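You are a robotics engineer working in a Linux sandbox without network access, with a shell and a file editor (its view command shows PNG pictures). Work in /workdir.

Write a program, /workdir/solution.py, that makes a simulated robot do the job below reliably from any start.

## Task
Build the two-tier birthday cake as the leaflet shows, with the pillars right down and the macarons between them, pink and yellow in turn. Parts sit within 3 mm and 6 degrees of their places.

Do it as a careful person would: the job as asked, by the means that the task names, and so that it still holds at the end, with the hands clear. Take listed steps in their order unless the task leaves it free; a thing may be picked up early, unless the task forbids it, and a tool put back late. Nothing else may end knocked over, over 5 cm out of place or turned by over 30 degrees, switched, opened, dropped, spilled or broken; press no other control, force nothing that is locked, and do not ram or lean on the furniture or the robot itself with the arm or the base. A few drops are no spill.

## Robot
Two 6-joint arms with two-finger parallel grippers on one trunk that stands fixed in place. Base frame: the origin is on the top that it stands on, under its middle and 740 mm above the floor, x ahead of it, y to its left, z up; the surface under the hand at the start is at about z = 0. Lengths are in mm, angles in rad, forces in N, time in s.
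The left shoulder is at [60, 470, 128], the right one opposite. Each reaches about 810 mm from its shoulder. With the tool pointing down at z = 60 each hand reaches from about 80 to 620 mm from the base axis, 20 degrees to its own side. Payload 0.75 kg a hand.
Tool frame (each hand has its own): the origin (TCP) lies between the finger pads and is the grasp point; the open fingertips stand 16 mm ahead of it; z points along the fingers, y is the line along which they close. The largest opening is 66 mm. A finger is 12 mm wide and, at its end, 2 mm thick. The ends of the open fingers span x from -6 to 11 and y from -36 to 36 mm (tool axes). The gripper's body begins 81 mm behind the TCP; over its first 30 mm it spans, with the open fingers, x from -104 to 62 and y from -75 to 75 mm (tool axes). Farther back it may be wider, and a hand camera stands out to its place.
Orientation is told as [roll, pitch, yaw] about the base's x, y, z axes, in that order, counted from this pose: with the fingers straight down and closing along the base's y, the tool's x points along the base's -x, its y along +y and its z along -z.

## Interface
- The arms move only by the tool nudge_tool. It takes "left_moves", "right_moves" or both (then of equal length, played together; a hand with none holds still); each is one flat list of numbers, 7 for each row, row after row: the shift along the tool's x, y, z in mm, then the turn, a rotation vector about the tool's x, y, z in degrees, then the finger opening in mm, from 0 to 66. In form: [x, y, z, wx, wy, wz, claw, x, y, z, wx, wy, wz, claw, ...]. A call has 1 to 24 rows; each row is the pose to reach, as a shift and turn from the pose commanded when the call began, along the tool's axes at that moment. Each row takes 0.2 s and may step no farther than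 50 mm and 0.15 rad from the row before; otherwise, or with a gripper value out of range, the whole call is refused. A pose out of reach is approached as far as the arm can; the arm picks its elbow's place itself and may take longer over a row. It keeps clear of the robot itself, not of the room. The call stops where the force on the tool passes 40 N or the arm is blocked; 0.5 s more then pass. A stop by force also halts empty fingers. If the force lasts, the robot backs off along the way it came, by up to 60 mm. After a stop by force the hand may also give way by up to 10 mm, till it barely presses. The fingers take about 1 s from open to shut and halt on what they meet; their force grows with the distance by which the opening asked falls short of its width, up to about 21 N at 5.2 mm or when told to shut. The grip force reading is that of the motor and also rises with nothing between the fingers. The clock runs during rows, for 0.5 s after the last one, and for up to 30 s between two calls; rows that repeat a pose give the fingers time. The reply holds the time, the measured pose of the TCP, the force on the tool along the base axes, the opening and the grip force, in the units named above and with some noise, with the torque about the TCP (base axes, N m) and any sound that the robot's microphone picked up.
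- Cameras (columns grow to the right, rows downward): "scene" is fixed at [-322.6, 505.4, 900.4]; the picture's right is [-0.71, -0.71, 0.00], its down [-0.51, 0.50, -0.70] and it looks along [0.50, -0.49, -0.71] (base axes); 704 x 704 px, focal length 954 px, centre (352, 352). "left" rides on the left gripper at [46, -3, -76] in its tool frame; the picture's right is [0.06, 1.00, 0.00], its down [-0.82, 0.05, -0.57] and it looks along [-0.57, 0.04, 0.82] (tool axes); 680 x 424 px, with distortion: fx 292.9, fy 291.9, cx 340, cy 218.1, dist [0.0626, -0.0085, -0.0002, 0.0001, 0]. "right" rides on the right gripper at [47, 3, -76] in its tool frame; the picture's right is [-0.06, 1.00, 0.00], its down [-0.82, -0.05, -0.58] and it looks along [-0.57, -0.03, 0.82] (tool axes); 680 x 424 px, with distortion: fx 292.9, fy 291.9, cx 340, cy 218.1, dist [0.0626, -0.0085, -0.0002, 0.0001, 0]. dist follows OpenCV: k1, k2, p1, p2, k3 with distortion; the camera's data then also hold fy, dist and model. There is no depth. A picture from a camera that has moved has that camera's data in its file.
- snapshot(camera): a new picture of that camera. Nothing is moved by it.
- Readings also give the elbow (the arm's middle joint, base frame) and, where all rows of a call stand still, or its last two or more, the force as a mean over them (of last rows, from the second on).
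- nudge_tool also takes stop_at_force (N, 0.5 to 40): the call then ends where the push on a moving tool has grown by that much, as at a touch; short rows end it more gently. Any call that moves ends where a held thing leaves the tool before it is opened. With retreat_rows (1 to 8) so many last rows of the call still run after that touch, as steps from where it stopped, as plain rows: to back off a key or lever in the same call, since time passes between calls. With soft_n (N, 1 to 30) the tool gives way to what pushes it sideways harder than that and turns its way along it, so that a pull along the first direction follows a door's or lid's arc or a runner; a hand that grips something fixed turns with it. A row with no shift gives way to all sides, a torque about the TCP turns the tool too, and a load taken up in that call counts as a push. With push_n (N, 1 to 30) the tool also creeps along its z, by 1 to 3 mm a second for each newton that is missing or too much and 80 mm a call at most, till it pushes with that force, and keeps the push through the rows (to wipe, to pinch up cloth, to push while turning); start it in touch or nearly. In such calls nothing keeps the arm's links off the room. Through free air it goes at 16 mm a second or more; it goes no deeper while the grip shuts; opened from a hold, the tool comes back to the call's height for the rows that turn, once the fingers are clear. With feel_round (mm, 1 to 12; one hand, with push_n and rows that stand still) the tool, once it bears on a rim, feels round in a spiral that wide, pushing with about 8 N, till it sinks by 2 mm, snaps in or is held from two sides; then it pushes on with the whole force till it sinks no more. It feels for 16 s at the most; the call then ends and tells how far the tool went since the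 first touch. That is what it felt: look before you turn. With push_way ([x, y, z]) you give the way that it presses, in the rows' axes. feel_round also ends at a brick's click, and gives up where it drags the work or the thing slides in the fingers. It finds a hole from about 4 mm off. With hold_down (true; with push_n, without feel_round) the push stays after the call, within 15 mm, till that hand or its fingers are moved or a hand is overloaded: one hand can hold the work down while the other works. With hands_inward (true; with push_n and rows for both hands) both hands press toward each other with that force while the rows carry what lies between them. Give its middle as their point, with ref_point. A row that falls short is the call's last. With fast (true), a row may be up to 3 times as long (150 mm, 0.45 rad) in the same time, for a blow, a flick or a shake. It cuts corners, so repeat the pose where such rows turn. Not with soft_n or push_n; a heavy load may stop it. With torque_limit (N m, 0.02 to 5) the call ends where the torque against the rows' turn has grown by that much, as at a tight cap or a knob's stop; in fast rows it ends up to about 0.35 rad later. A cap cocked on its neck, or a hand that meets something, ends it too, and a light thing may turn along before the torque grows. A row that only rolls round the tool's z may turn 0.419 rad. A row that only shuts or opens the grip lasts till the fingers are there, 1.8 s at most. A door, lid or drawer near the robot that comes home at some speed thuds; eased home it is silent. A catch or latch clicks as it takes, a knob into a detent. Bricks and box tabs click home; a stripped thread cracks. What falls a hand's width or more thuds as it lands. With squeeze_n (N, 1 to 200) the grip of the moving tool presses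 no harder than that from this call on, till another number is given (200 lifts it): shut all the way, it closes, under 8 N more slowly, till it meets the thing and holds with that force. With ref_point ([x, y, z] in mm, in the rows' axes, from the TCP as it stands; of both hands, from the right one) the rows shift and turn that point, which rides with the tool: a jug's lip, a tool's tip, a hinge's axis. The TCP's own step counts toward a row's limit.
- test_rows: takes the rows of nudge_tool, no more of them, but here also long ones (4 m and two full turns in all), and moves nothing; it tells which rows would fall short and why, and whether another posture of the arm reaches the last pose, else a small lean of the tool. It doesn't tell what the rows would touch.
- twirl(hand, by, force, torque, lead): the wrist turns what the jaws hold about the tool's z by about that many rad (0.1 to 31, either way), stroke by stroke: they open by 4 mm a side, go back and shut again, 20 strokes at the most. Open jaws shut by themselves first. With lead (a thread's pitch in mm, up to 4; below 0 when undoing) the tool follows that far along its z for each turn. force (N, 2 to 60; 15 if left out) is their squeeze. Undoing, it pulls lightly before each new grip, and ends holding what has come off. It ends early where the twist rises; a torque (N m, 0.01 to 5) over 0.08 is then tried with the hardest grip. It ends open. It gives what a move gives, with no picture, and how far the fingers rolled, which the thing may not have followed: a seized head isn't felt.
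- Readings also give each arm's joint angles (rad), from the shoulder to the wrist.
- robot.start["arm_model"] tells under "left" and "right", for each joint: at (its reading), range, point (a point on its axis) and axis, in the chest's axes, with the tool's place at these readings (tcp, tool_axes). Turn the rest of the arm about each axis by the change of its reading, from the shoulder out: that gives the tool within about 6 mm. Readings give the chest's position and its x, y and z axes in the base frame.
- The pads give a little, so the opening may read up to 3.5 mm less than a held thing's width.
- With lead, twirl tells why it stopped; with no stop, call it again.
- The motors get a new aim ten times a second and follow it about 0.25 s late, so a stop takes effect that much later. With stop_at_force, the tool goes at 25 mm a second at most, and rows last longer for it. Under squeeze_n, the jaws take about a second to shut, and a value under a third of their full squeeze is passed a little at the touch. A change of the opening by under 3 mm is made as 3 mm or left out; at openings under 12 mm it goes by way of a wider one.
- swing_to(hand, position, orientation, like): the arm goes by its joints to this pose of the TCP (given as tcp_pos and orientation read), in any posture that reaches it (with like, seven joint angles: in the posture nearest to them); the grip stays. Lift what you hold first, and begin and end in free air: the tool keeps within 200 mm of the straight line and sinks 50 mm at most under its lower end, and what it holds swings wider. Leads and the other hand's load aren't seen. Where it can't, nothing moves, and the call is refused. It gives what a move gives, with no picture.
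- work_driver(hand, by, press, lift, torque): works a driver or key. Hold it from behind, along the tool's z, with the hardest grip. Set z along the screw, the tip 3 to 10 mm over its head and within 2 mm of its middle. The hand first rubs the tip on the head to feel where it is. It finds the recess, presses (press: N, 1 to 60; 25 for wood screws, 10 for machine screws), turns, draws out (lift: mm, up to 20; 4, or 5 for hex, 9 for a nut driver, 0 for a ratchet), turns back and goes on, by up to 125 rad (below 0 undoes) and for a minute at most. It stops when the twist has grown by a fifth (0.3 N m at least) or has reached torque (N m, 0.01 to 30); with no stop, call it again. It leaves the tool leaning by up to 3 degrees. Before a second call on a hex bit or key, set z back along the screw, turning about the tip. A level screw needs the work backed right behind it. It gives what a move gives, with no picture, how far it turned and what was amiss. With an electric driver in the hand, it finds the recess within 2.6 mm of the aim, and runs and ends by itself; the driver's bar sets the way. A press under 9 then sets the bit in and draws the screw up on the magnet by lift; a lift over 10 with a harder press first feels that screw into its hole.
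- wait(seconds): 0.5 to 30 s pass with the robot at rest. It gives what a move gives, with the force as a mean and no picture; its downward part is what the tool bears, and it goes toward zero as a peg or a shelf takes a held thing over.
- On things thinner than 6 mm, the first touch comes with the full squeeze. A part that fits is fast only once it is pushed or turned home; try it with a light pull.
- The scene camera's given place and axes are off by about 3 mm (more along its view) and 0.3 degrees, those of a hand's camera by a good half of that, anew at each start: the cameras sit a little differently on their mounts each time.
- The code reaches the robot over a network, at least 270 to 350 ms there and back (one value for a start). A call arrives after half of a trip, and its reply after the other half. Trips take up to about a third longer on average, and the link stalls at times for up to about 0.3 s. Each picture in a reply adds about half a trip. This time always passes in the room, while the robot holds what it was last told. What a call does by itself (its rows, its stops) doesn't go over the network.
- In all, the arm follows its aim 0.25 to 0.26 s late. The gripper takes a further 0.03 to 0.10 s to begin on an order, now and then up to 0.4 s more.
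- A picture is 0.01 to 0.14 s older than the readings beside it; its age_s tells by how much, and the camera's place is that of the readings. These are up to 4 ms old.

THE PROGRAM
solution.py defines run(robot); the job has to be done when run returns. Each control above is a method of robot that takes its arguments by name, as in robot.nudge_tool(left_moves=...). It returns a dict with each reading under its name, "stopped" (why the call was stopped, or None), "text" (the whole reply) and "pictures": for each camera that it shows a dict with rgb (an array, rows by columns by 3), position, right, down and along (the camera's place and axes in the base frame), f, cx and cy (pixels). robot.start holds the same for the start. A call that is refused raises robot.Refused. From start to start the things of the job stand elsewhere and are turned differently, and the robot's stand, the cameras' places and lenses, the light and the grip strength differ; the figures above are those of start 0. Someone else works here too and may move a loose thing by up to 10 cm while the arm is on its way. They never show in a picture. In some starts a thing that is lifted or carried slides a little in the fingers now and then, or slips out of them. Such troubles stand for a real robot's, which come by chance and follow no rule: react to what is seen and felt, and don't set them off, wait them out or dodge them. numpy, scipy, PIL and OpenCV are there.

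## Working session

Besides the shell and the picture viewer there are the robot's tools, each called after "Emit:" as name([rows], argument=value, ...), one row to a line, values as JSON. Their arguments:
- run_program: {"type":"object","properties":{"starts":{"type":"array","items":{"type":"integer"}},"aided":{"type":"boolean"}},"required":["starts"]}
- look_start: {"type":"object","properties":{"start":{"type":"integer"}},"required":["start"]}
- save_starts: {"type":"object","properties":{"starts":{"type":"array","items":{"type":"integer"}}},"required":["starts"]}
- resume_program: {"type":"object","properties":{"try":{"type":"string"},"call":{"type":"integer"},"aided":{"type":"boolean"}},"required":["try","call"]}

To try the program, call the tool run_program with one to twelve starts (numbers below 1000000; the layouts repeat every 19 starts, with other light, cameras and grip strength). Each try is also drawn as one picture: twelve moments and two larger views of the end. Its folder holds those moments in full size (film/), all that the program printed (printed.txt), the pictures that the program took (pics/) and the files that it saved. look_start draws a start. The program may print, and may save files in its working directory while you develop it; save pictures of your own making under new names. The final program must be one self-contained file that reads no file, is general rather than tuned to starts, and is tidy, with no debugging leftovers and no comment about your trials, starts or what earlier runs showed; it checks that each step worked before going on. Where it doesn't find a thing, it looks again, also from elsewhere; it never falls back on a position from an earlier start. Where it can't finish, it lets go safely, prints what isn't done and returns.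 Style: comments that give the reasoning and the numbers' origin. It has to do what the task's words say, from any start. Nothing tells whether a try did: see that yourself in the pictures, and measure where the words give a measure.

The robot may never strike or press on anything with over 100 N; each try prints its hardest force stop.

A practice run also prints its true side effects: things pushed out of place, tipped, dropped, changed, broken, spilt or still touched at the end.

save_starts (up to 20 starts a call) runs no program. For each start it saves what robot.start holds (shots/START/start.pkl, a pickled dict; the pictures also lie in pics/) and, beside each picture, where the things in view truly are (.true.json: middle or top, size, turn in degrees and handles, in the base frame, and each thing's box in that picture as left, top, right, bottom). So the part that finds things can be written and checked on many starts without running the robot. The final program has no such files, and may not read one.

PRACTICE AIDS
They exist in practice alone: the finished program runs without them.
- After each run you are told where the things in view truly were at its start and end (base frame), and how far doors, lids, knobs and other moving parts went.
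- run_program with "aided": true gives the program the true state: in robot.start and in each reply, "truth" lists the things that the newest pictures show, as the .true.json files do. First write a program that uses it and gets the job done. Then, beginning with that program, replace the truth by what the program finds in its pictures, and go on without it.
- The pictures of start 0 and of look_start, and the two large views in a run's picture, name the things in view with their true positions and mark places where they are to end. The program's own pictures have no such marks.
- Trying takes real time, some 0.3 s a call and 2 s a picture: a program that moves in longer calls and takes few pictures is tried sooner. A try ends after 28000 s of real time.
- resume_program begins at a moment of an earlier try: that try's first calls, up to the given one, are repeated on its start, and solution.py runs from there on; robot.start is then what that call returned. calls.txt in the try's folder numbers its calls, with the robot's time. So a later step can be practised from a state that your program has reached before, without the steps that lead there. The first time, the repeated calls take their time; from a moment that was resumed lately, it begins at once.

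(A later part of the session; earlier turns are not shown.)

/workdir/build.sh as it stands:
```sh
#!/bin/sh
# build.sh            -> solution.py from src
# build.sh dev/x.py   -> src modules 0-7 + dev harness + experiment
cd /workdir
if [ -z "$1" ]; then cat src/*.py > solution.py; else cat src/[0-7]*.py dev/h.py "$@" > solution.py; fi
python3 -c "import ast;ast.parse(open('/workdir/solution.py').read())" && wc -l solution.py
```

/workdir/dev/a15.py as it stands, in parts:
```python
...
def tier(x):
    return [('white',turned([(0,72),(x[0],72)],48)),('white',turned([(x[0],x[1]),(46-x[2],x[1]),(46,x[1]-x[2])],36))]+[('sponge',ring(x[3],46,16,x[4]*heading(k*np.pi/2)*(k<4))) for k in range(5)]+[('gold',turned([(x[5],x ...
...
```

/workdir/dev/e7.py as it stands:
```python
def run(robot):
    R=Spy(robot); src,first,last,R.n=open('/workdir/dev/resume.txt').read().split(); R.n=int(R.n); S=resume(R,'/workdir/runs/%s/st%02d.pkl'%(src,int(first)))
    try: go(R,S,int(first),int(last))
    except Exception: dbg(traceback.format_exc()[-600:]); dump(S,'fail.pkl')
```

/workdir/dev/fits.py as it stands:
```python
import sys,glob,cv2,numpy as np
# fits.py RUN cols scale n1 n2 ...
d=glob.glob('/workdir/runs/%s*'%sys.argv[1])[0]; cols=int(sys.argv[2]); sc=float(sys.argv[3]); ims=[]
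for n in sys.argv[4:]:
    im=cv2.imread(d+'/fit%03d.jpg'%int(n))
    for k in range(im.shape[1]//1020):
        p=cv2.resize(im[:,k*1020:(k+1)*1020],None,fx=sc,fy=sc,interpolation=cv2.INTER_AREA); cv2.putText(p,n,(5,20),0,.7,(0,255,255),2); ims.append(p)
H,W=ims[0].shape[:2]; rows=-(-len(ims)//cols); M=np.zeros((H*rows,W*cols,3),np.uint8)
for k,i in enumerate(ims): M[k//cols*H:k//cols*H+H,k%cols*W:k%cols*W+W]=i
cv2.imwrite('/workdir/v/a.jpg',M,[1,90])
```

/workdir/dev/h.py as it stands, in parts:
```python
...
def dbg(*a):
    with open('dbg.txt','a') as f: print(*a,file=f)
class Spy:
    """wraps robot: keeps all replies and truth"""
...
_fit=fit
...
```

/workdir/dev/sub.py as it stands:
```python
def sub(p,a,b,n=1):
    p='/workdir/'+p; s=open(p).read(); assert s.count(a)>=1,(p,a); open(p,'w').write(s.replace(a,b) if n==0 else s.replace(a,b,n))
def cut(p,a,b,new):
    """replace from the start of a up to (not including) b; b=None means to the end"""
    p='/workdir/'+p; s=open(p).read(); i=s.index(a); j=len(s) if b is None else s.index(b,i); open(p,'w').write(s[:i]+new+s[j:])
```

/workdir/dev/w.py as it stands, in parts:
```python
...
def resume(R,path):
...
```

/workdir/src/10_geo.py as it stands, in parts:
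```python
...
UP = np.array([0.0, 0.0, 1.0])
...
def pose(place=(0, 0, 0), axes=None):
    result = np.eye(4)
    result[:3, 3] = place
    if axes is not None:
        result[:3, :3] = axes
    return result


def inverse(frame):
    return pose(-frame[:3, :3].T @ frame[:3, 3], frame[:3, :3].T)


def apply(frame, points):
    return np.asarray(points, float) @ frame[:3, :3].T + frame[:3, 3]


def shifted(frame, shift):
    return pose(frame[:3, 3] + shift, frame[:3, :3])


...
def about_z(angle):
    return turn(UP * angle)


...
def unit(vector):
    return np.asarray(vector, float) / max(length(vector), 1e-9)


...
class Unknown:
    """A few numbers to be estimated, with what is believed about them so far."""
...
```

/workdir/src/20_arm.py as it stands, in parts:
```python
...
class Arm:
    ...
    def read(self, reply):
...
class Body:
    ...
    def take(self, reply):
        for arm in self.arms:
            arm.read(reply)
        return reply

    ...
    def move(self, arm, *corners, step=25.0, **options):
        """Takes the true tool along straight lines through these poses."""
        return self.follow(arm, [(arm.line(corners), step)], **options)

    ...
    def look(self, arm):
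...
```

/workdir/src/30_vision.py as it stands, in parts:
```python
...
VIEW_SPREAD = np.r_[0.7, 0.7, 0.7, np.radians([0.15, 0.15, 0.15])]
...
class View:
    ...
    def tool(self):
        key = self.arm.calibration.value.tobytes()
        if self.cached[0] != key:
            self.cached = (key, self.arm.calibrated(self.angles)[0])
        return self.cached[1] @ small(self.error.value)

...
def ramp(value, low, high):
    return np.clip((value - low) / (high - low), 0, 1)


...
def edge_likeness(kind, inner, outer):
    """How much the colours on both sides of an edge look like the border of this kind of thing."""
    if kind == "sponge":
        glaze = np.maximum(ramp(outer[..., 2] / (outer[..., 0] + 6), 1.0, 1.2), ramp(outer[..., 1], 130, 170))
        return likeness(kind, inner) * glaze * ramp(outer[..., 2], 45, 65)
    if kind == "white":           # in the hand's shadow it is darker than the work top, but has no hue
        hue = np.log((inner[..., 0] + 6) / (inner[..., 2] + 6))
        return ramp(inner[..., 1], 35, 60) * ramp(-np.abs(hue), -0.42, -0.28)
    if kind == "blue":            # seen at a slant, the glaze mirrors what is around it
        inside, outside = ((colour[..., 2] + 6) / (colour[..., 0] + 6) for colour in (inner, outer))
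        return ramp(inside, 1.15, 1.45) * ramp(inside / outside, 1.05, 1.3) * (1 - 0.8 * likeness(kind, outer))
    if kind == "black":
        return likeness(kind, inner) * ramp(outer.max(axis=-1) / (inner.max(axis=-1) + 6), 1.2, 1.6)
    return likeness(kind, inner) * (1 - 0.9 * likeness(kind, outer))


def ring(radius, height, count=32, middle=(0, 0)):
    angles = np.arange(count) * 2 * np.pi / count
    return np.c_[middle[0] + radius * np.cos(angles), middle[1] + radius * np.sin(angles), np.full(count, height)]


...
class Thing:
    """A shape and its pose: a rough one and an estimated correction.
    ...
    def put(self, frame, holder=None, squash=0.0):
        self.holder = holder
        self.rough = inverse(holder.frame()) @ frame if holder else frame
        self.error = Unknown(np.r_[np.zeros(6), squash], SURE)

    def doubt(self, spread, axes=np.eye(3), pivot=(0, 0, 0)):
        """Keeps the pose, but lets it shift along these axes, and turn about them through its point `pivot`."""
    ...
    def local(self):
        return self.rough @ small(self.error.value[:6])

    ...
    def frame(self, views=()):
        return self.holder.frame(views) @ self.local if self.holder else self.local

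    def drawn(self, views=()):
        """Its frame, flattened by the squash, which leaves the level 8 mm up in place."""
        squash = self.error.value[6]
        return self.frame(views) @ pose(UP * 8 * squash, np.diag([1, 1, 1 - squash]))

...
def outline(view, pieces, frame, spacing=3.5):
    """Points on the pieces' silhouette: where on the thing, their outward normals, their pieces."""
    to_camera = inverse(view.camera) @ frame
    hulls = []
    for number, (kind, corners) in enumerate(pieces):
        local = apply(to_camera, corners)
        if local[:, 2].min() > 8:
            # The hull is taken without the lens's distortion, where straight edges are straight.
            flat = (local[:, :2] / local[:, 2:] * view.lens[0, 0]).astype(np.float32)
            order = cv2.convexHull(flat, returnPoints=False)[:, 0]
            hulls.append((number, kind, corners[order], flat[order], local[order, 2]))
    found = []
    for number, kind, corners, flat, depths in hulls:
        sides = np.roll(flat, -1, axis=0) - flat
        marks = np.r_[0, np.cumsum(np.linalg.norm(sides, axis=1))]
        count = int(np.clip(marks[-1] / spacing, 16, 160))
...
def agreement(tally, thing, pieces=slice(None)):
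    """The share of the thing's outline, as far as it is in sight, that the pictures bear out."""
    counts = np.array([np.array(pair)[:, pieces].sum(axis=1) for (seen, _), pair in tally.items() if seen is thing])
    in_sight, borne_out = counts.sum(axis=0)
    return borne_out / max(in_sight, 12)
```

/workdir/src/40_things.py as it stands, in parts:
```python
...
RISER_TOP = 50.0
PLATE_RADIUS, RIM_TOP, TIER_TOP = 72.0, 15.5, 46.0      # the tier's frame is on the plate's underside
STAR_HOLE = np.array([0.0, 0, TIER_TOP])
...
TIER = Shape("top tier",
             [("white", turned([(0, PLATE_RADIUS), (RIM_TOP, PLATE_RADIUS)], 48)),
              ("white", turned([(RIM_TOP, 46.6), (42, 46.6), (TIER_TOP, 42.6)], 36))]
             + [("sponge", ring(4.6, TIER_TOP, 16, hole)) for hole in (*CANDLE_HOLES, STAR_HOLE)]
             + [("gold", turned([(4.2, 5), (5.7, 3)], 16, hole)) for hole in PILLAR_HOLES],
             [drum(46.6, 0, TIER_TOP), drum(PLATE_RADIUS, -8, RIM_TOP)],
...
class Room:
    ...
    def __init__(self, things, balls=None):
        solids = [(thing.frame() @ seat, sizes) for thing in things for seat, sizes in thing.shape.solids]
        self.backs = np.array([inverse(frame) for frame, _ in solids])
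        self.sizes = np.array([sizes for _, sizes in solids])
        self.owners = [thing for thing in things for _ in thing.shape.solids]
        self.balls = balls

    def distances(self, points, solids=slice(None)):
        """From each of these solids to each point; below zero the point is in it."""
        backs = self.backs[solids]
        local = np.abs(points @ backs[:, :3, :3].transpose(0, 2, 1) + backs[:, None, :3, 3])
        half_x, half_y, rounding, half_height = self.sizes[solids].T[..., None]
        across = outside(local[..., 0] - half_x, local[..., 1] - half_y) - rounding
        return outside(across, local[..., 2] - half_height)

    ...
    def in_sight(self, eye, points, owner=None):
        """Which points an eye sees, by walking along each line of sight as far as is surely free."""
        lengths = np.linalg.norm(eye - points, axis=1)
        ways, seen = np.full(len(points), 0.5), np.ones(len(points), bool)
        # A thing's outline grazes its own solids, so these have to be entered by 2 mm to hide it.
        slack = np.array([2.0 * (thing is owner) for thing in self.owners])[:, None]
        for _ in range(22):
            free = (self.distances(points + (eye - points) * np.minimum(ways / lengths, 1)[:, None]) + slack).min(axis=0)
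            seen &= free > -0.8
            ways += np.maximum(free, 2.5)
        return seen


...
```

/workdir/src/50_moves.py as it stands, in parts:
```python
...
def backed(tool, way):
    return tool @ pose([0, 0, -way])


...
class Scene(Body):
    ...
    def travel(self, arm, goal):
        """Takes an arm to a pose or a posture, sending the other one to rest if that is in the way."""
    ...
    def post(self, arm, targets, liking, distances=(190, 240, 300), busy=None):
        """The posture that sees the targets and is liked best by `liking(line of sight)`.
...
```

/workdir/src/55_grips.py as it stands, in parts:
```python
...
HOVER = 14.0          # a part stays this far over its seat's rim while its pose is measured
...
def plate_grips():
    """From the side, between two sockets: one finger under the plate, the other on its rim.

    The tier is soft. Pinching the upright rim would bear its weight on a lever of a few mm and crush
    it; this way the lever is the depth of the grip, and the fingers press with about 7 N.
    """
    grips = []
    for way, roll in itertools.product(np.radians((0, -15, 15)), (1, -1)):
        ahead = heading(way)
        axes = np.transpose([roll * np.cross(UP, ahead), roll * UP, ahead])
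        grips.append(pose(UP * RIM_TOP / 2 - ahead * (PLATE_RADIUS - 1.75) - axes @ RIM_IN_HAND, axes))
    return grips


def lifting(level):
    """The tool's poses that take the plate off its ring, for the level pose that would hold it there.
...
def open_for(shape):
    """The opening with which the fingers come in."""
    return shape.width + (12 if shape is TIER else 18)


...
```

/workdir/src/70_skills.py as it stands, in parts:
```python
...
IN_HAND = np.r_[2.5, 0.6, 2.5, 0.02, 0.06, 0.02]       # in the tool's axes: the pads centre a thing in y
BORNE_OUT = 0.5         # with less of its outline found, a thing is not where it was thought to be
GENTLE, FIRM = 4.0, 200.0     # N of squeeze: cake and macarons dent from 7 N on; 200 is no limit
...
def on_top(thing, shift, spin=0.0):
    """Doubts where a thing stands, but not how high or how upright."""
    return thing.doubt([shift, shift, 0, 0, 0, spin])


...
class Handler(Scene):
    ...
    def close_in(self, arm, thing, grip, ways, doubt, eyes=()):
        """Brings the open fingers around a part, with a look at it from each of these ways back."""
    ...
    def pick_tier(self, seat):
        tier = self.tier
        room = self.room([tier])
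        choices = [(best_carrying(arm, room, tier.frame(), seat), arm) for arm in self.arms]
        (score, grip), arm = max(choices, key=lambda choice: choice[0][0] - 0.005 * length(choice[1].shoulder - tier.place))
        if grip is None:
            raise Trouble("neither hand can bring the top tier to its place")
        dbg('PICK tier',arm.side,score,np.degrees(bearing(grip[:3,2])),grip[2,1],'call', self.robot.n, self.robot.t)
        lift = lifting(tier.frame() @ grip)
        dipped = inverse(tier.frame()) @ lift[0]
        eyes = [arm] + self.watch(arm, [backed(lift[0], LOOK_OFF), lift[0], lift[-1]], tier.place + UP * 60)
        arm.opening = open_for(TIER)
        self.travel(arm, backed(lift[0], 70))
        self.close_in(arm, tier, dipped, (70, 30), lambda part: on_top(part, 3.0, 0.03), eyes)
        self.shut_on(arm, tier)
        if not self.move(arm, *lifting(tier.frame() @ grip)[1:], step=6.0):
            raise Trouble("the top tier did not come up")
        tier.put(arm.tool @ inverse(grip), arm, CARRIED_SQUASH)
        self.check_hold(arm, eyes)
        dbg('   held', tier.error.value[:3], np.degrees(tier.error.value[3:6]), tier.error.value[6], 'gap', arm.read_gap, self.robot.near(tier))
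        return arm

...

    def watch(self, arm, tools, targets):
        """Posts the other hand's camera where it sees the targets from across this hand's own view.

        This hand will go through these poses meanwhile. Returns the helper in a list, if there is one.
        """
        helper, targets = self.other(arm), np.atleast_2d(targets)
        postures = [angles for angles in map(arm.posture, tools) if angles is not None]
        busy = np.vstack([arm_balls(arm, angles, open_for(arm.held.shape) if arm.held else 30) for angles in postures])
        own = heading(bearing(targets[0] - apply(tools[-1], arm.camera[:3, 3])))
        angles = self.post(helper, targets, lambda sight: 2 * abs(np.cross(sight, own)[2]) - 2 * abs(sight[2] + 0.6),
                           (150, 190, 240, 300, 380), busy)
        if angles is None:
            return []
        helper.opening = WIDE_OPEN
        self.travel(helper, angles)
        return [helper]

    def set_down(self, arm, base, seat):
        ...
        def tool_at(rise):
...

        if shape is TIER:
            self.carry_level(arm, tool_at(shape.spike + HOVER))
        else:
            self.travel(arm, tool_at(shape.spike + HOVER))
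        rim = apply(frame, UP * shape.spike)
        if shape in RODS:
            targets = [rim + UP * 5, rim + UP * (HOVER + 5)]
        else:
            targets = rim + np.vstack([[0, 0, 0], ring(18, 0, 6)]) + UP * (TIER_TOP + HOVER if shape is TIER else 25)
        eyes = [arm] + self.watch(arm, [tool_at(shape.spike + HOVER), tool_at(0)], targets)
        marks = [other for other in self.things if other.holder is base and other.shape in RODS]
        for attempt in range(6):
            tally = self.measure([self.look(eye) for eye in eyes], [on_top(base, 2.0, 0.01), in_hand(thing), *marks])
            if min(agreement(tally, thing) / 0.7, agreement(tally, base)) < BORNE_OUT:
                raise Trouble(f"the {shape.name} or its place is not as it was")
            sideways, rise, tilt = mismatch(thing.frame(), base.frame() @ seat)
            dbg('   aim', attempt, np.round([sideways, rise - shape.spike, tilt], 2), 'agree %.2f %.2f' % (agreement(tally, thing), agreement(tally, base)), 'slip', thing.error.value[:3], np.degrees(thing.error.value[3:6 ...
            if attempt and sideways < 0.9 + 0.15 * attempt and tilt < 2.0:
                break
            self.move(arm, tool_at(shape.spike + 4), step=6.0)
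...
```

View /workdir/v/a.jpg

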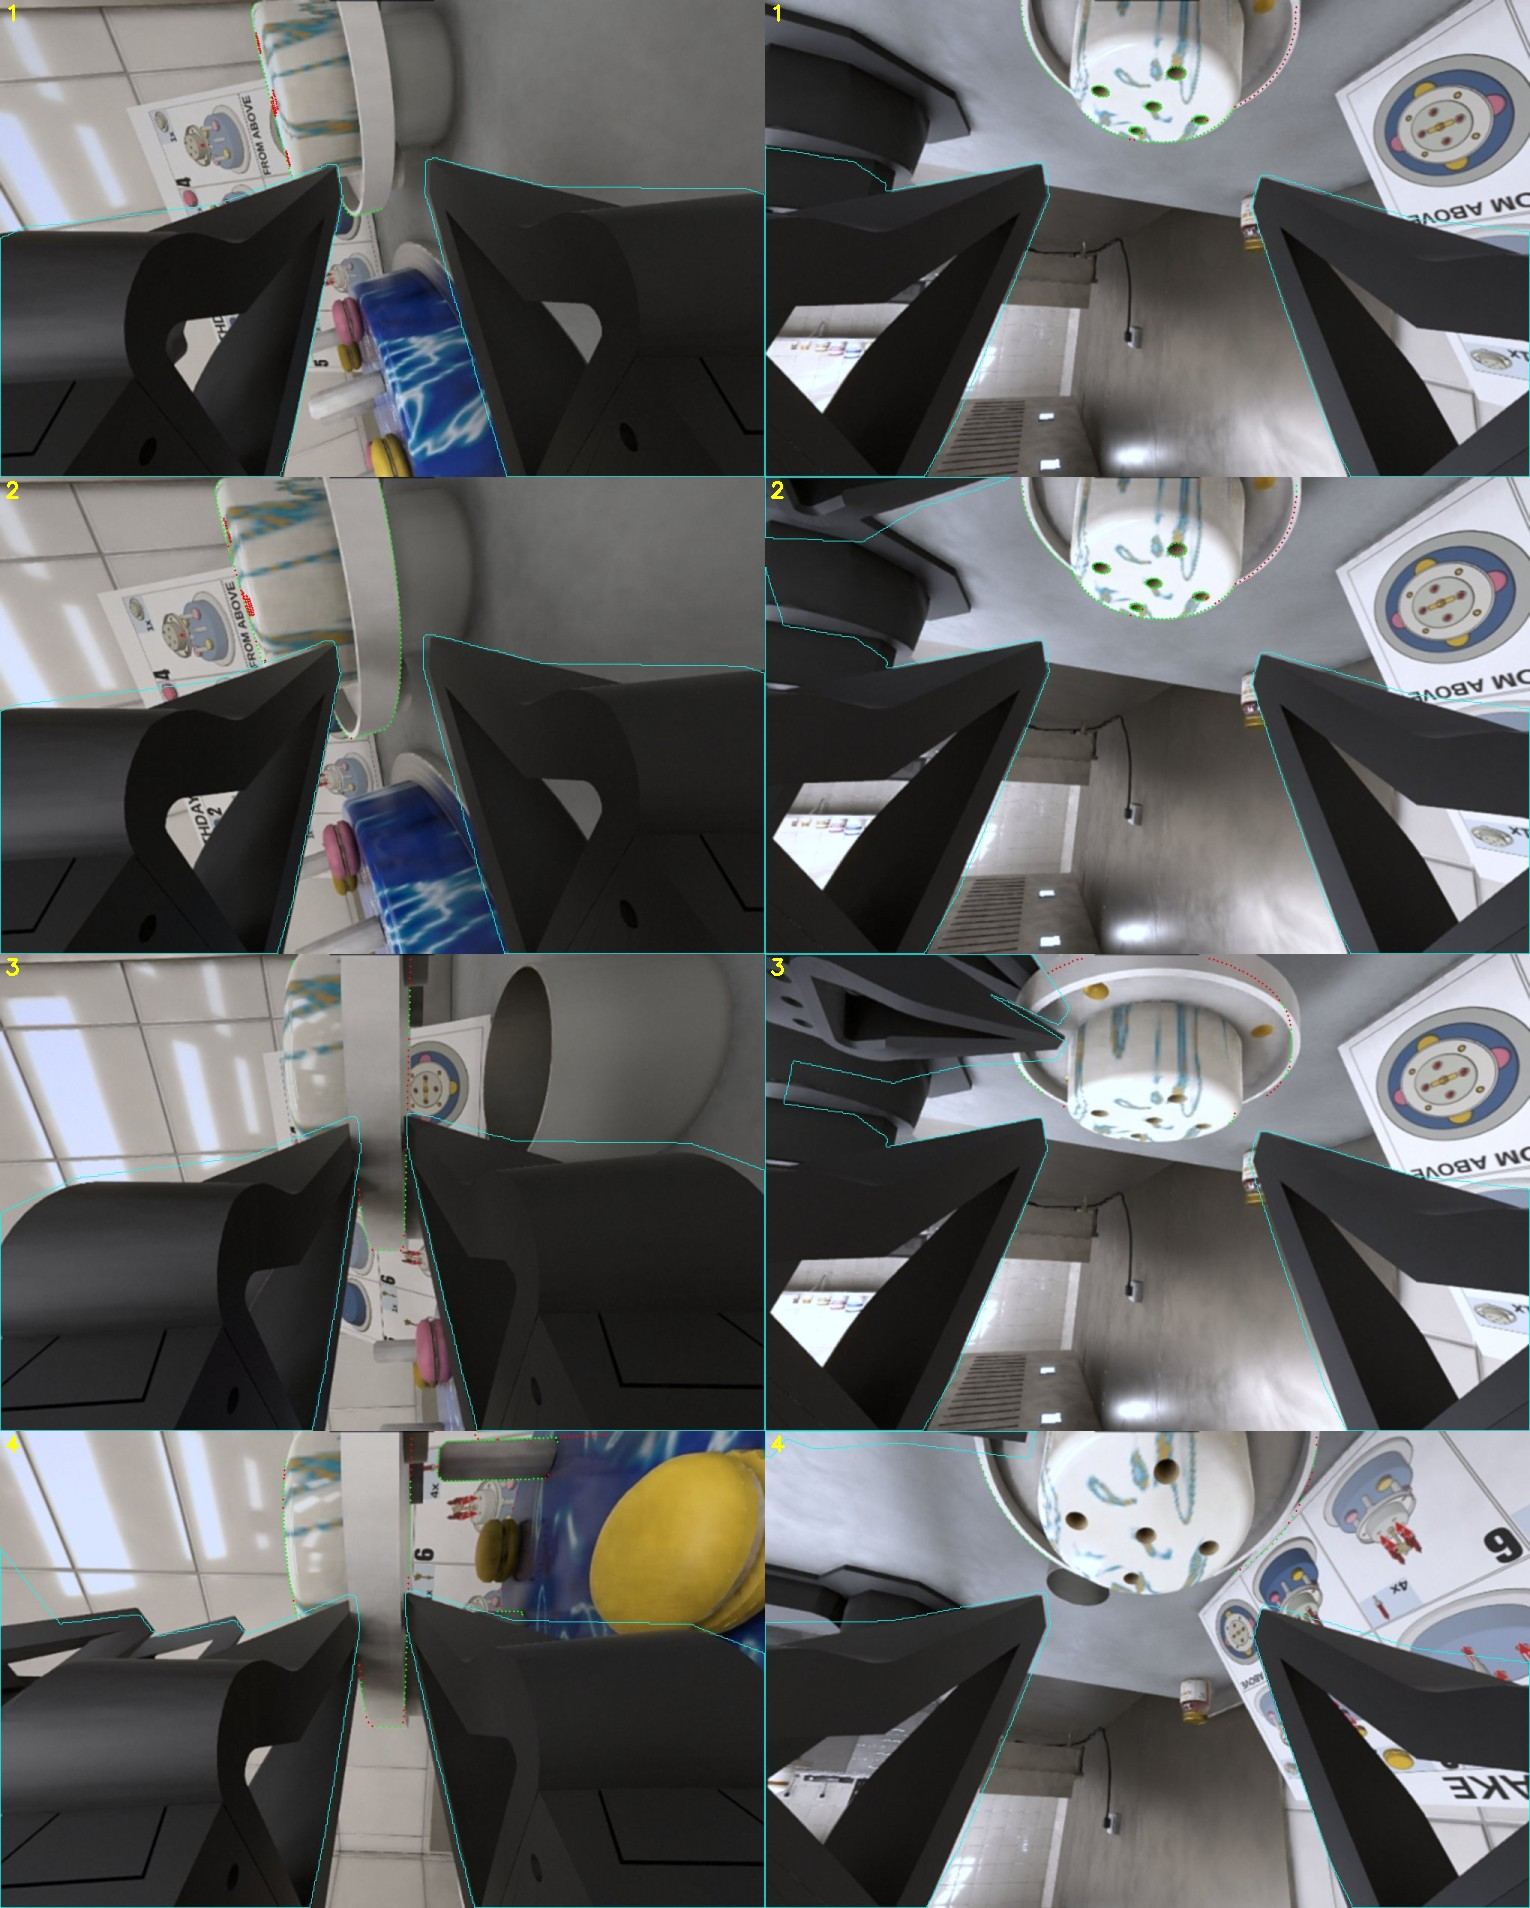

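```bash
cd /workdir; cat > /tmp/ed.py <<'EOF'
import sys; sys.path.insert(0,'/workdir/dev')
from sub import *
P='src/30_vision.py'
cut(P,'    if kind == "white":           # in','    if kind == "blue":            # seen','''    if kind in ("white", "floor"):      # in the hand's shadow white is dark, but it still has no hue
        hue = np.log((inner[..., 0] + 6) / (inner[..., 2] + 6))
        brighter = ramp(inner[..., 1] / (outer[..., 1] + 1), 0.92, 1.08)
        neutral = ramp(inner[..., 1], 35, 60) * ramp(-np.abs(hue), -0.42, -0.28)
        return neutral * (0.5 + 0.5 * brighter if kind == "white" else 1 - brighter)
''')
sub(P,'''        if local[:, 2].min() > 8:
''','''        edge_on = kind in ("sponge", "floor") and unit(local.mean(axis=0)) @ unit(to_camera[:3, 2]) > -0.27
        if local[:, 2].min() > 8 and not edge_on:
''')
P='src/40_things.py'
sub(P,'''(TIER_TOP, 42.6)], 36))]''','''(TIER_TOP, 42.6)], 36)),
              ("floor", ring(PLATE_RADIUS - RIM, RIM_TOP, 48))]''')
sub(P,'PLATE_RADIUS, RIM_TOP, TIER_TOP = 72.0, 15.5, 46.0 ','PLATE_RADIUS, RIM, RIM_TOP, TIER_TOP = 72.0, 3.5, 15.5, 46.0 ')
sub('src/55_grips.py','PLATE_RADIUS - 1.75','PLATE_RADIUS - RIM / 2')
sub(P,'solids = [(thing.frame() @ seat','solids = [(thing.drawn() @ seat')
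sub(P,'np.array([inverse(frame) for frame, _ in solids])','np.linalg.inv([frame for frame, _ in solids])')
cut(P,"        # A thing's outline grazes","        for _ in range(22)","""        # A thing's outline grazes its own solids. Only the first of them hides it, when entered by 2 mm.
        slack = np.array([99.0 * (thing is owner) for thing in self.owners])[:, None]
        slack[slack.argmax()] = min(slack.max(), 2.0)
""")
P='src/70_skills.py'
sub(P,'def watch(self, arm, tools, targets):','def watch(self, arm, tools, targets, distances=(150, 190, 240, 300, 380)):')
sub(P,'(150, 190, 240, 300, 380), busy)','distances, busy)')
sub(P,'lift[-1]], tier.place + UP * 60)','lift[-1]], tier.place + UP * 52, WIDE_VIEW)')
sub(P,'BORNE_OUT = 0.5 ','WIDE_VIEW = (290, 340, 400)      # from this far a camera has all of a cake in its picture\nBORNE_OUT = 0.5 ')
sub(P,'''        else:
            targets = rim + np.vstack([[0, 0, 0], ring(18, 0, 6)]) + UP * (TIER_TOP + HOVER if shape is TIER else 25)
        eyes = [arm] + self.watch(arm, [tool_at(shape.spike + HOVER), tool_at(0)], targets)
''','''        else:
            targets = rim + np.vstack([[0, 0, 0], ring(18, 0, 6)]) + UP * (0 if shape is TIER else 25)
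        eyes = [arm] + self.watch(arm, [tool_at(shape.spike + HOVER), tool_at(0)], targets,
                                  WIDE_VIEW if shape is TIER else NEAR_VIEW)
''')
sub(P,'distances=(150, 190, 240, 300, 380)','distances')
sub(P,'BORNE_OUT = 0.5 ','NEAR_VIEW = (150, 190, 240, 300)\nBORNE_OUT = 0.5 ')
EOF
python3 /tmp/ed.py; ./build.sh dev/w.py dev/e7.py; cat > dev/show.sh <<'EOF'
#!/bin/sh
sed 's/\[array.*)\] TRUE/TRUE/; s/np.float64//g' /workdir/runs/$1*/dbg.txt | cut -c1-${2:-230} | grep -v "${3:-^      fit}"
EOF
```

```text
1675 solution.py
```

Emit:
resume_program(try="012_start3", call=251, aided=true)

```text
start 3: the program ran to its end; ended at 552 s after 78 calls; force stops 0; side effects: tc candle0 is still touched; picture: runs/022_start3/film.png
truly, at the start (base frame, mm): large blue cake middle [328.0, 19.0, 35.0], turned -87.0 degrees; white cake pillar middle [191.0, 356.0, 59.0], turned -99.0 degrees; white cake pillar middle [184.0, 312.0, 59.0], turned -99.0 degrees; white cake pillar middle [176.0, 267.0, 59.0], turned -99.0 degrees; white cake pillar middle [169.0, 223.0, 59.0], turned -99.0 degrees; pink macaron middle [94.0, -97.0, 11.0], turned -152.0 degrees; yellow macaron middle [136.0, -255.0, 11.0], turned -123.0 degrees; pink macaron middle [268.0, -364.0, 11.0], turned -86.0 degrees; yellow macaron middle [210.0, -200.0, 11.0], turned -115.0 degrees; small white cake middle [315.0, -212.0, 69.0], turned -92.0 degrees; red candle middle [290.0, 344.0, 45.0], turned -90.0 degrees; red candle middle [291.0, 304.0, 45.0], turned -90.0 degrees; red candle middle [291.0, 224.0, 45.0], turned -90.0 degrees; red candle middle [291.0, 184.0, 45.0], turned -90.0 degrees; gold star topper middle [433.0, 282.0, 6.0],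 turned -87.0 degrees; steel riser ring middle [315.0, -212.0, 25.0], turned -92.0 degrees
truly, at the end (base frame, mm): large blue cake middle [328.0, 19.0, 35.0], turned -87.0 degrees; white cake pillar middle [286.0, 57.0, 67.0], turned -31.0 degrees; pink macaron middle [325.0, 90.0, 81.0], turned -144.0 degrees; yellow macaron middle [258.0, 15.0, 81.0], turned -12.0 degrees; small white cake middle [328.0, 19.0, 141.0], turned -87.0 degrees; red candle middle [357.0, 14.0, 217.0], turned -42.0 degrees; red candle middle [290.0, 304.0, 45.0], turned -90.0 degrees; red candle middle [291.0, 224.0, 45.0], turned -90.0 degrees; red candle middle [291.0, 184.0, 45.0], turned -90.0 degrees; gold star topper middle [325.0, 16.0, 199.0], turned 91.0 degrees; cake leaflet middle [594.0, -55.0, 133.0], turned -89.0 degrees; steel riser ring middle [315.0, -212.0, 25.0], turned -92.0 degrees; candle block middle [290.0, 264.0, 13.0], turned -90.0 degrees; pillar block middle [179.0, 289.0, 18.0], turned -100.0 degrees
```

```bash
cd /workdir; dev/show.sh 022 230 xxx
```

```text
=== STEP 8 call 251 t 393.9 real 1
PICK tier right 8.296941850826423 -14.999999999999998 -1.0 call 251 393.9
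      fit001 top tier 0.91
      fit002 top tier 0.87
      fit003 top tier 0.81
   held [-1.23 -0.99  1.58] [ 0.   -0.48 -0.65] 0.30471980661717757 gap 8.5 TRUE [312.0, -213.0, 117.0] tilt 2 yaw -92.0 est-true [ 3.2 -0.7 -0.9]
      fit004 large cake 0.78 top tier 0.78 pillar 0.85 pillar 0.00 pillar 0.87 pillar 1.00
   aim 0 [1.66 9.05 0.6 ] agree 0.78 0.78 slip [1.08 0.87 0.07] [-0.16 -0.22  0.19] TRUE [327.0, 20.0, 158.0] tilt 1 yaw -86.0 est-true [3.9 1.4 0.1]
      fit005 large cake 0.78 top tier 0.82 pillar 0.81 pillar 0.00 pillar 0.92 pillar 1.00
   aim 1 [0.34 3.5  0.13] agree 0.82 0.78 slip [-0.59 -0.27  0.51] [-0.12 -0.3   0.1 ] TRUE [329.0, 19.0, 152.0] tilt 1 yaw -87.0 est-true [2.8 1.6 0.5]
   lowered 5.0 [ 0.75 -0.39 -0.8 ] [ 0.4 -1.4  0.5] TRUE [330.0, 18.0, 145.0] tilt 1 yaw -87.0 est-true [2.9 1.9 0. ]
   lowered 0.5 [ 0.15 -1.07 -0.81] [0.6 5.7 0.7] TRUE [329.0, 18.0, 141.0] tilt 2 yaw -87.0 est-true [ 3.3  1.1 -0.4]
      fit006 large cake 0.77 top tier 0.49
   seated [ 0.46 -1.21  0.4 ] agree 0.49 0.77 [ -0.44  -0.13 120.79] TRUE [329.0, 18.0, 141.0] tilt 1 yaw -87.0 est-true [ 4.1  2.6 -1.2]
=== STEP 9 call 280 t 443.4 real 170
PICK star left [-0.    3.02 46.81] lean 75 call 280 443.4
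      fit007 star 0.80
      fit008 star 0.74
      fit009 star 0.76
      fit010 star 0.75
   held [ 2.16  2.43 -1.05] [ 1.18 -0.67  0.28] gap 5.5 TRUE [434.0, 283.0, 29.0] tilt 92 yaw -87.0 est-true [1.2 2.1 0.9]
      fit011 top tier 0.70 star 0.85
   aim 0 [393.57  97.58  67.63] agree 0.85 0.70 slip [-0.27  1.45 -0.35] [ 0.73  0.33 -0.08] TRUE [222.0, 349.0, 285.0] tilt 67 yaw 57.0 est-true [-1.4  0.4  2.4]
      fit012 top tier 0.56 star 0.86
   aim 1 [1.51 3.7  0.84] agree 0.86 0.56 slip [ 0.07 -0.86  0.06] [-0.61 -0.08 -2.57] TRUE [331.0, 14.0, 228.0] tilt 1 yaw 91.0 est-true [1.1 2.1 0.5]
      fit013 top tier 0.57 star 0.85
   aim 2 [0.92 3.83 0.25] agree 0.85 0.57 slip [0.01 0.14 0.04] [ 0.05 -0.01 -0.59] TRUE [331.0, 15.0, 228.0] tilt 1 yaw 93.0 est-true [0.5 2.  0.6]
   lowered 19.0 [-0.33  0.05 -0.56] [ 1.1 -1.9  1.1] TRUE [329.0, 15.0, 221.0] tilt 1 yaw 93.0 est-true [1.4 1.4 0.2]
   lowered 0.5 [-0.29  0.95  0.77] [-4.5  1.4  0.6] TRUE [329.0, 16.0, 204.0] tilt 1 yaw 93.0 est-true [1.4 1.4 0.1]
      fit014 top tier 0.45 star 0.89
   seated [ 4.01 -2.08  4.01] agree 0.89 0.45 [-1.38  3.76 21.92] TRUE [325.0, 16.0, 199.0] tilt 4 yaw 91.0 est-true [1.3 1.3 1.6]
=== STEP 10 call 312 t 512.8 real 371
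PICK candle left [ 0.  0. 43.] lean 45 call 312 512.8
      fit015 candle 0.88
      fit016 candle 0.81
      fit017 candle 0.73
      fit018 candle 0.49
   held [-1.82  5.17  2.04] [ 2.63  0.54 -0.25] gap 8.5 TRUE [291.0, 344.0, 92.0] tilt 0 yaw -90.0 est-true [4.1 2.4 1.7]
      fit019 top tier 0.49 candle 0.66 star 0.82
k (most recent call last):
  File "solution.py", line 1674, in run
    try: go(R,S,int(first),int(last))
         ~~^^^^^^^^^^^^^^^^^^^^^^^^^^
  File "solution.py", line 1659, in go
    S.fill([t for t in things if t.holder is not base],base,seat)
    ~~~~~~^^^^^^^^^^^^^^^^^^^^^^^^^^^^^^^^^^^^^^^^^^^^^^^^^^^^^^^
  File "solution.py", line 1562, in fill
    self.set_down(arm, base, seat)
    ~~~~~~~~~~~~~^^^^^^^^^^^^^^^^^
  File "solution.py", line 1516, in set_down
    raise Trouble(f"the {shape.name} or its place is not as it was")
<run_path>.Trouble: the candle or its place is not as it was
```

```bash
cd /workdir; python3 dev/fits.py 022 2 0.75 3 5 6 13
```

```text
(no output)
```

View /workdir/v/a.jpg

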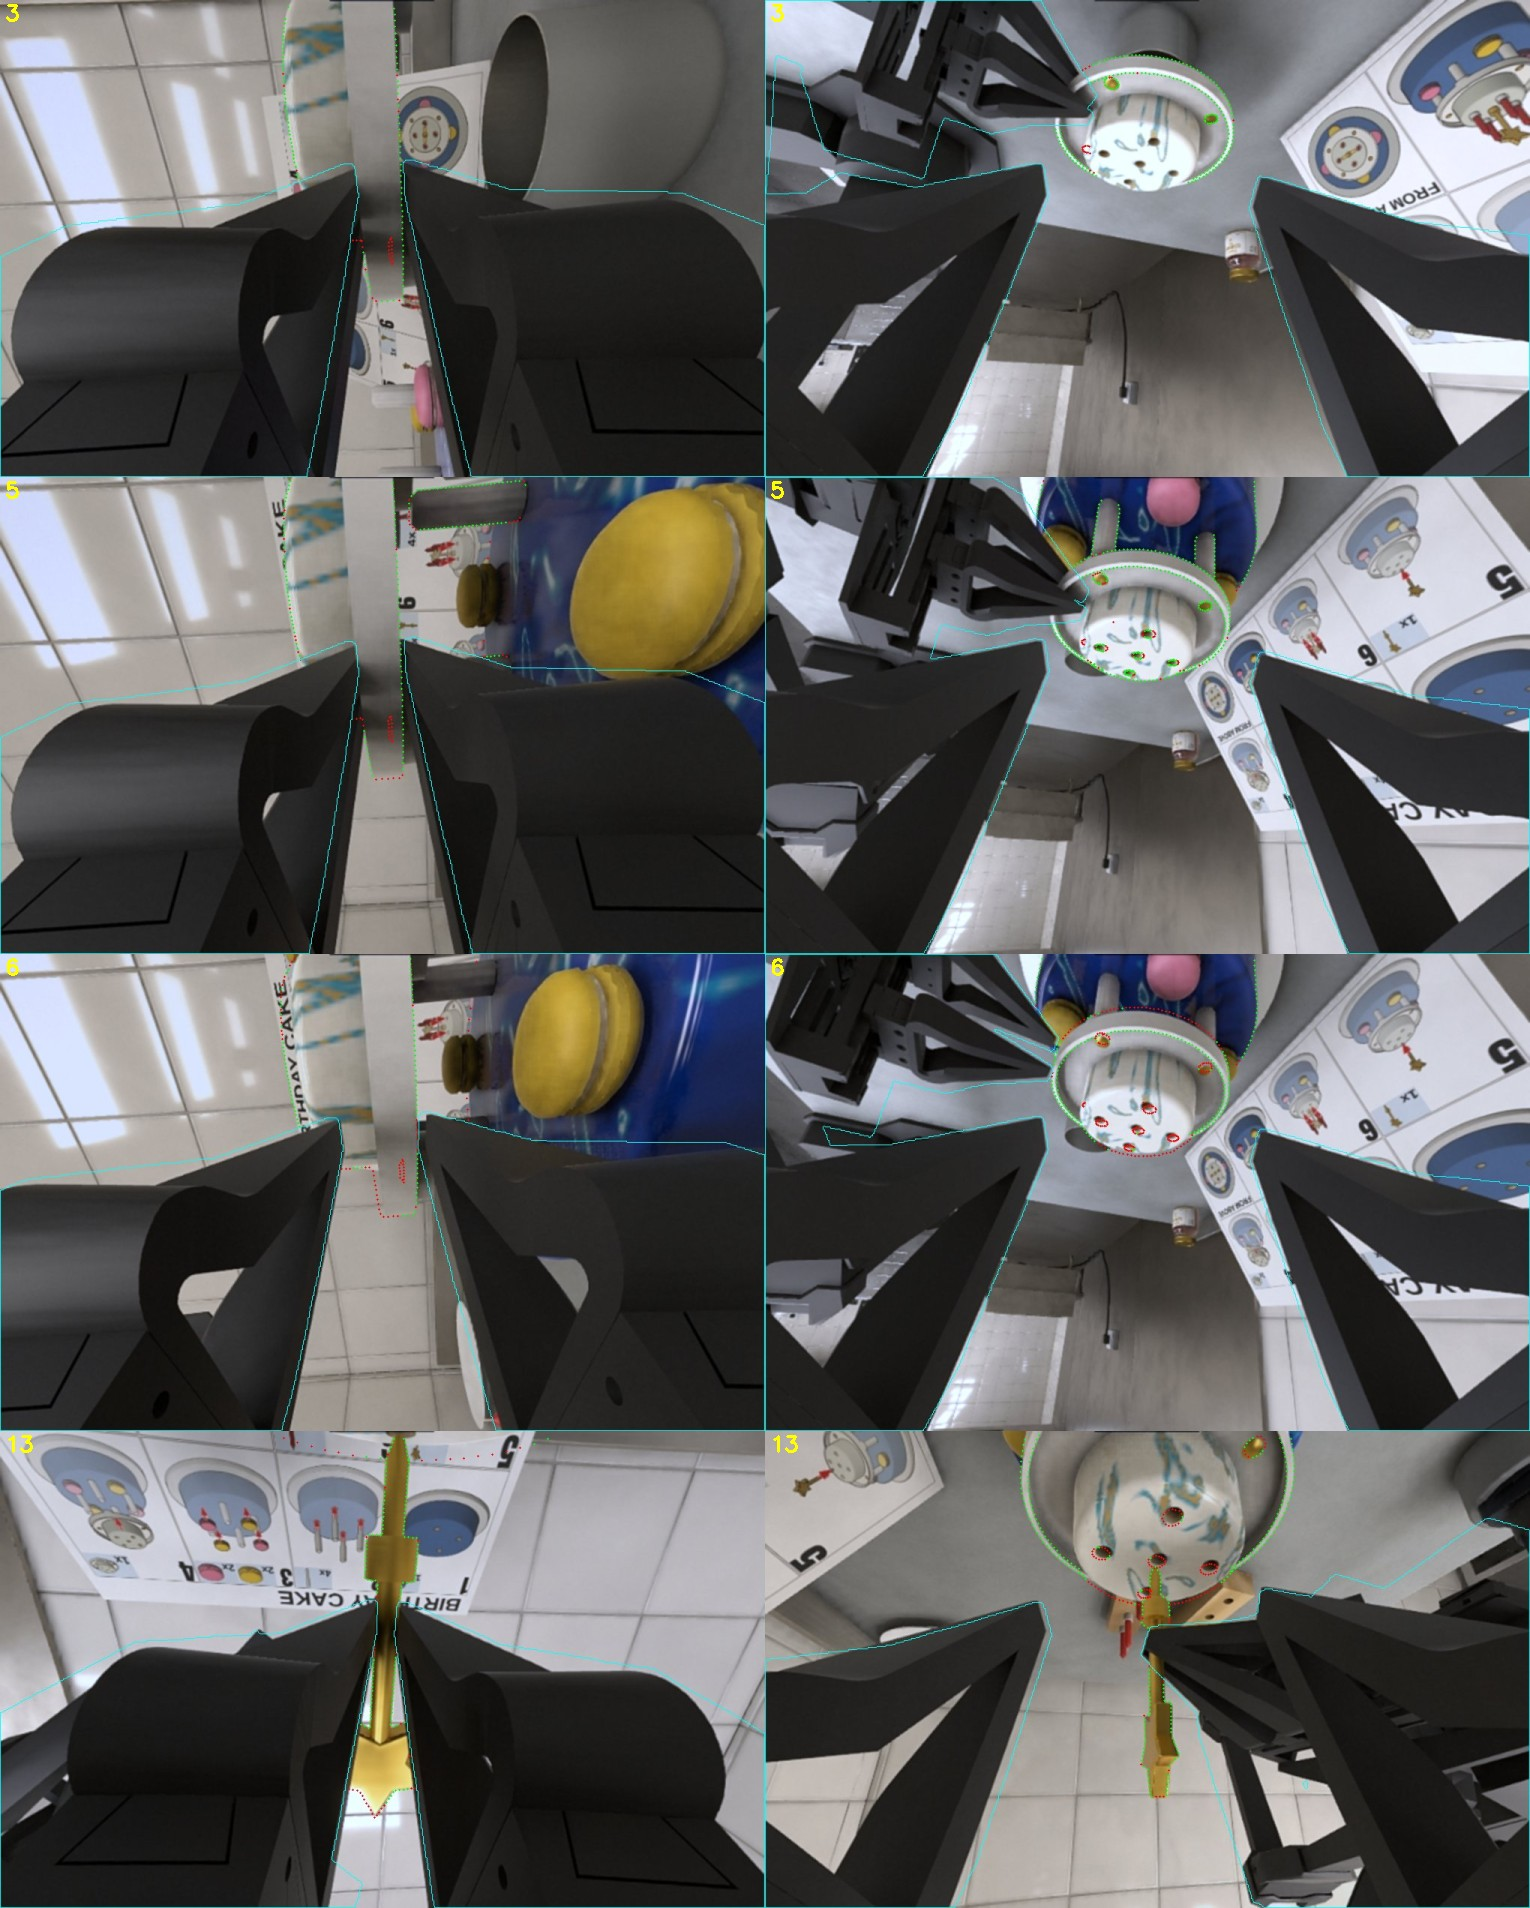

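```bash
cd /workdir; sed -n 1,3p runs/022*/calls.txt | cut -c1-300; grep -n "" runs/022*/calls.txt | sed -n 252,275p | cut -c1-200; cat > dev/e10.py <<'EOF'
def run(robot):
    R=Spy(robot); R.n=251; S=resume(R,'/workdir/runs/012_start3/st08.pkl'); arm=S.right; tier=S.tier
    try:
        grip=pose(axes=about_z(np.pi/2))@plate_grips()[0]
        S.travel(S.left,S.post(S.left,tier.place+UP*55,lambda s:-5*abs(s[2]+.65),(270,300)))
        eyes=[arm,S.left]
        def zs(tag,F,sq):
            gf=R.last.get('right_gripper_force'); out=[]; vs=[S.look(S.left)]
            for s0 in (0.02,0.1,0.18,0.26):
                t=Thing(TIER,F); t.put(F,None,s0); t.doubt([2,2,2,.05,.03,.03]); vs[0].error=Unknown(S.left.bias,VIEW_SPREAD*.3)
                out.append((agreement(_fit(vs,[t],(10,6,4,2)),t),t))
            a,t=max(out,key=lambda o:o[0]); T=R.truth['small white cake'][0]
            dbg('%-8s'%tag,'t',R.t,'gap',arm.read_gap,'gf',gf,'squash %.3f (%.2f)'%(t.error.value[6],a),'depth %.1f'%(70.25+16.6-apply(inverse(arm.tool),t.place+UP*8)[2]),'dip %.1f'%np.degrees(np.arcsin(-arm.tool[2,2])),T['centre'],T['size'],'tilt',T['tilt'],'est tilt %.1f'%np.degrees(t.frame()[1,2]))
        for op,sq in eval(open('/workdir/dev/arg.txt').read()):
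            dbg('--- opening',op,'squeeze',sq)
            lift=lifting(tier.frame()@grip); dipped=inverse(tier.frame())@lift[0]
            arm.opening=open_for(TIER); S.travel(arm,backed(lift[0],70))
            S.close_in(arm,tier,dipped,(70,30),lambda p:on_top(p,3,.03),eyes); F=tier.frame(); zs('at',F,0)
            S.grip(arm,op,sq); zs('shut',F,0); lift=lifting(F@grip)
            S.move(arm,*lift[1:],step=6); H=shifted(F,UP*48); zs('up',H,.2)
            S.take(R.wait(seconds=30)); zs('wait',H,.2)
            S.move(arm,*lift[-2::-1],step=6); zs('down',F,0); S.grip(arm,28); S.move(arm,backed(arm.tool,70),step=8); S.take(R.wait(seconds=3)); zs('off',F,0)
    except Exception: dbg(traceback.format_exc()[-900:])
EOF
echo "((14,5),(13,5),(12,5))" > dev/arg.txt; ./build.sh dev/w.py dev/e10.py
```

```text
1 0.9 s swing_to
2 1.9 s swing_to
3 2.3 s snapshot
252:252 397.9 s nudge_tool
253:253 400.2 s nudge_tool
254:254 404.2 s nudge_tool
255:255 405.2 s nudge_tool
256:256 405.6 s snapshot
257:257 406.1 s snapshot
258:258 408.1 s nudge_tool
259:259 408.4 s snapshot
260:260 409.1 s snapshot
261:261 411.5 s nudge_tool
262:262 413.7 s nudge_tool
263:263 418.8 s nudge_tool
264:264 419.1 s snapshot
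265:265 419.6 s snapshot
266:266 423.7 s nudge_tool
267:267 427.4 s nudge_tool
268:268 431.1 s nudge_tool
269:269 433.5 s nudge_tool
270:270 433.9 s snapshot
271:271 434.3 s snapshot
272:272 436.3 s nudge_tool
273:273 436.6 s snapshot
274:274 437.1 s snapshot
275:275 439.2 s nudge_tool
1694 solution.py
```

Emit:
resume_program(try="012_start3", call=251, aided=true)

```text
start 3: the program ran to its end; ended at 472 s after 31 calls; force stops 0; side effects: tc upper broken; picture: runs/023_start3/film.png
truly, at the start (base frame, mm): large blue cake middle [328.0, 19.0, 35.0], turned -87.0 degrees; white cake pillar middle [191.0, 356.0, 59.0], turned -99.0 degrees; white cake pillar middle [184.0, 312.0, 59.0], turned -99.0 degrees; white cake pillar middle [176.0, 267.0, 59.0], turned -99.0 degrees; white cake pillar middle [169.0, 223.0, 59.0], turned -99.0 degrees; pink macaron middle [94.0, -97.0, 11.0], turned -152.0 degrees; yellow macaron middle [136.0, -255.0, 11.0], turned -123.0 degrees; pink macaron middle [268.0, -364.0, 11.0], turned -86.0 degrees; yellow macaron middle [210.0, -200.0, 11.0], turned -115.0 degrees; small white cake middle [315.0, -212.0, 69.0], turned -92.0 degrees; red candle middle [290.0, 344.0, 45.0], turned -90.0 degrees; red candle middle [291.0, 304.0, 45.0], turned -90.0 degrees; red candle middle [291.0, 224.0, 45.0], turned -90.0 degrees; red candle middle [291.0, 184.0, 45.0], turned -90.0 degrees; gold star topper middle [433.0, 282.0, 6.0], turned -87.0 degrees; steel riser ring middle [315.0, -212.0, 25.0], turned -92.0 degrees
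truly, at the end (base frame, mm): large blue cake middle [328.0, 19.0, 35.0], turned -87.0 degrees; white cake pillar middle [369.0, -19.0, 67.0], turned -88.0 degrees; white cake pillar middle [290.0, -22.0, 67.0], turned -102.0 degrees; white cake pillar middle [365.0, 61.0, 67.0], turned -42.0 degrees; white cake pillar middle [286.0, 57.0, 67.0], turned -28.0 degrees; pink macaron middle [324.0, 90.0, 81.0], turned -144.0 degrees; yellow macaron middle [398.0, 24.0, 81.0], turned 4.0 degrees; pink macaron middle [334.0, -52.0, 81.0], turned -117.0 degrees; yellow macaron middle [258.0, 15.0, 81.0], turned -12.0 degrees; small white cake middle [315.0, -223.0, 68.0], turned -94.0 degrees; gold star topper middle [433.0, 282.0, 6.0], turned -87.0 degrees; steel riser ring middle [316.0, -217.0, 25.0], turned -92.0 degrees; cake leaflet middle [594.0, -55.0, 133.0], turned -89.0 degrees; honey jar middle [640.0, -550.0, 48.0], turned -102.0 degrees; lid middle [640.0, -550.0, 93.0], turned -102.0 degrees; candle block middle [291.0, 264.0, 13.0], turned -90.0 degrees
```

```bash
cd /workdir; dev/show.sh 023 230
```

```text
--- opening 14 squeeze 5
at       t 412.2 gap 27.8 gf 0.1 squash -0.001 (0.83) depth 20.5 dip 20.0 [315.0, -212.0, 69.0] [144.0, 144.0, 54.0] tilt 0 est tilt 0.2
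shut     t 414.6 gap 15.0 gf 0.6 squash -0.003 (0.84) depth 20.7 dip 19.8 [315.0, -212.0, 69.0] [144.0, 144.0, 54.0] tilt 0 est tilt 0.2
up       t 420.3 gap 16.5 gf 5.0 squash 0.123 (0.30) depth 18.3 dip 0.6 [317.0, -209.0, 100.0] [144.0, 144.0, 54.0] tilt 13 est tilt -1.1
wait     t 451.8 gap 16.8 gf 6.8 squash 0.324 (0.23) depth 17.2 dip 0.4 [316.0, -209.0, 93.0] [144.0, 144.0, 54.0] tilt 21 est tilt -4.3
down     t 455.4 gap 14.2 gf 0.6 squash 0.162 (0.86) depth 15.3 dip 7.2 [316.0, -209.0, 75.0] [144.0, 144.0, 54.0] tilt 11 est tilt 10.7
off      t 464.2 gap 28.2 gf 0.1 squash 0.160 (0.85) depth -46.4 dip 6.7 [315.0, -223.0, 68.0] [144.0, 144.0, 54.0] tilt 0 est tilt -0.1
--- opening 13 squeeze 5
Traceback (most recent call last):
  File "solution.py", line 1689, in run
    S.close_in(arm,tier,dipped,(70,30),lambda p:on_top(p,3,.03),eyes); F=tier.frame(); zs('at',F,0)
    ~~~~~~~~~~^^^^^^^^^^^^^^^^^^^^^^^^^^^^^^^^^^^^^^^^^^^^^^^^^^^^^^^
  File "solution.py", line 1382, in close_in
    raise Trouble(f"the {thing.shape.name} is not where it was")
<run_path>.Trouble: the top tier is not where it was
```

```bash
cd /workdir; ls runs/023*/pics/*.png | sed 's/.*\///' | tr '\n' ' '; python3 - <<'EOF'
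import cv2,glob,numpy as np
fs=sorted(glob.glob('/workdir/runs/023*/pics/*_left.png'))[-8:-2]
ims=[]
for f in fs:
    im=cv2.resize(cv2.imread(f)[20:220,210:470],None,fx=2,fy=2,interpolation=cv2.INTER_CUBIC)[::-1,::-1].copy(); cv2.putText(im,f[-12:-4],(3,14),0,.5,(0,255,0),1); ims.append(im)
cv2.imwrite('/workdir/v/a.jpg',np.vstack([np.hstack(ims[:3]),np.hstack(ims[3:])]))
EOF
```

```text
295_left.png 300_right.png 301_left.png 303_right.png 304_left.png 307_left.png 310_left.png 312_left.png 315_left.png 317_left.png 321_left.png 324_right.png 325_left.png 327_right.png 328_left.png 
```

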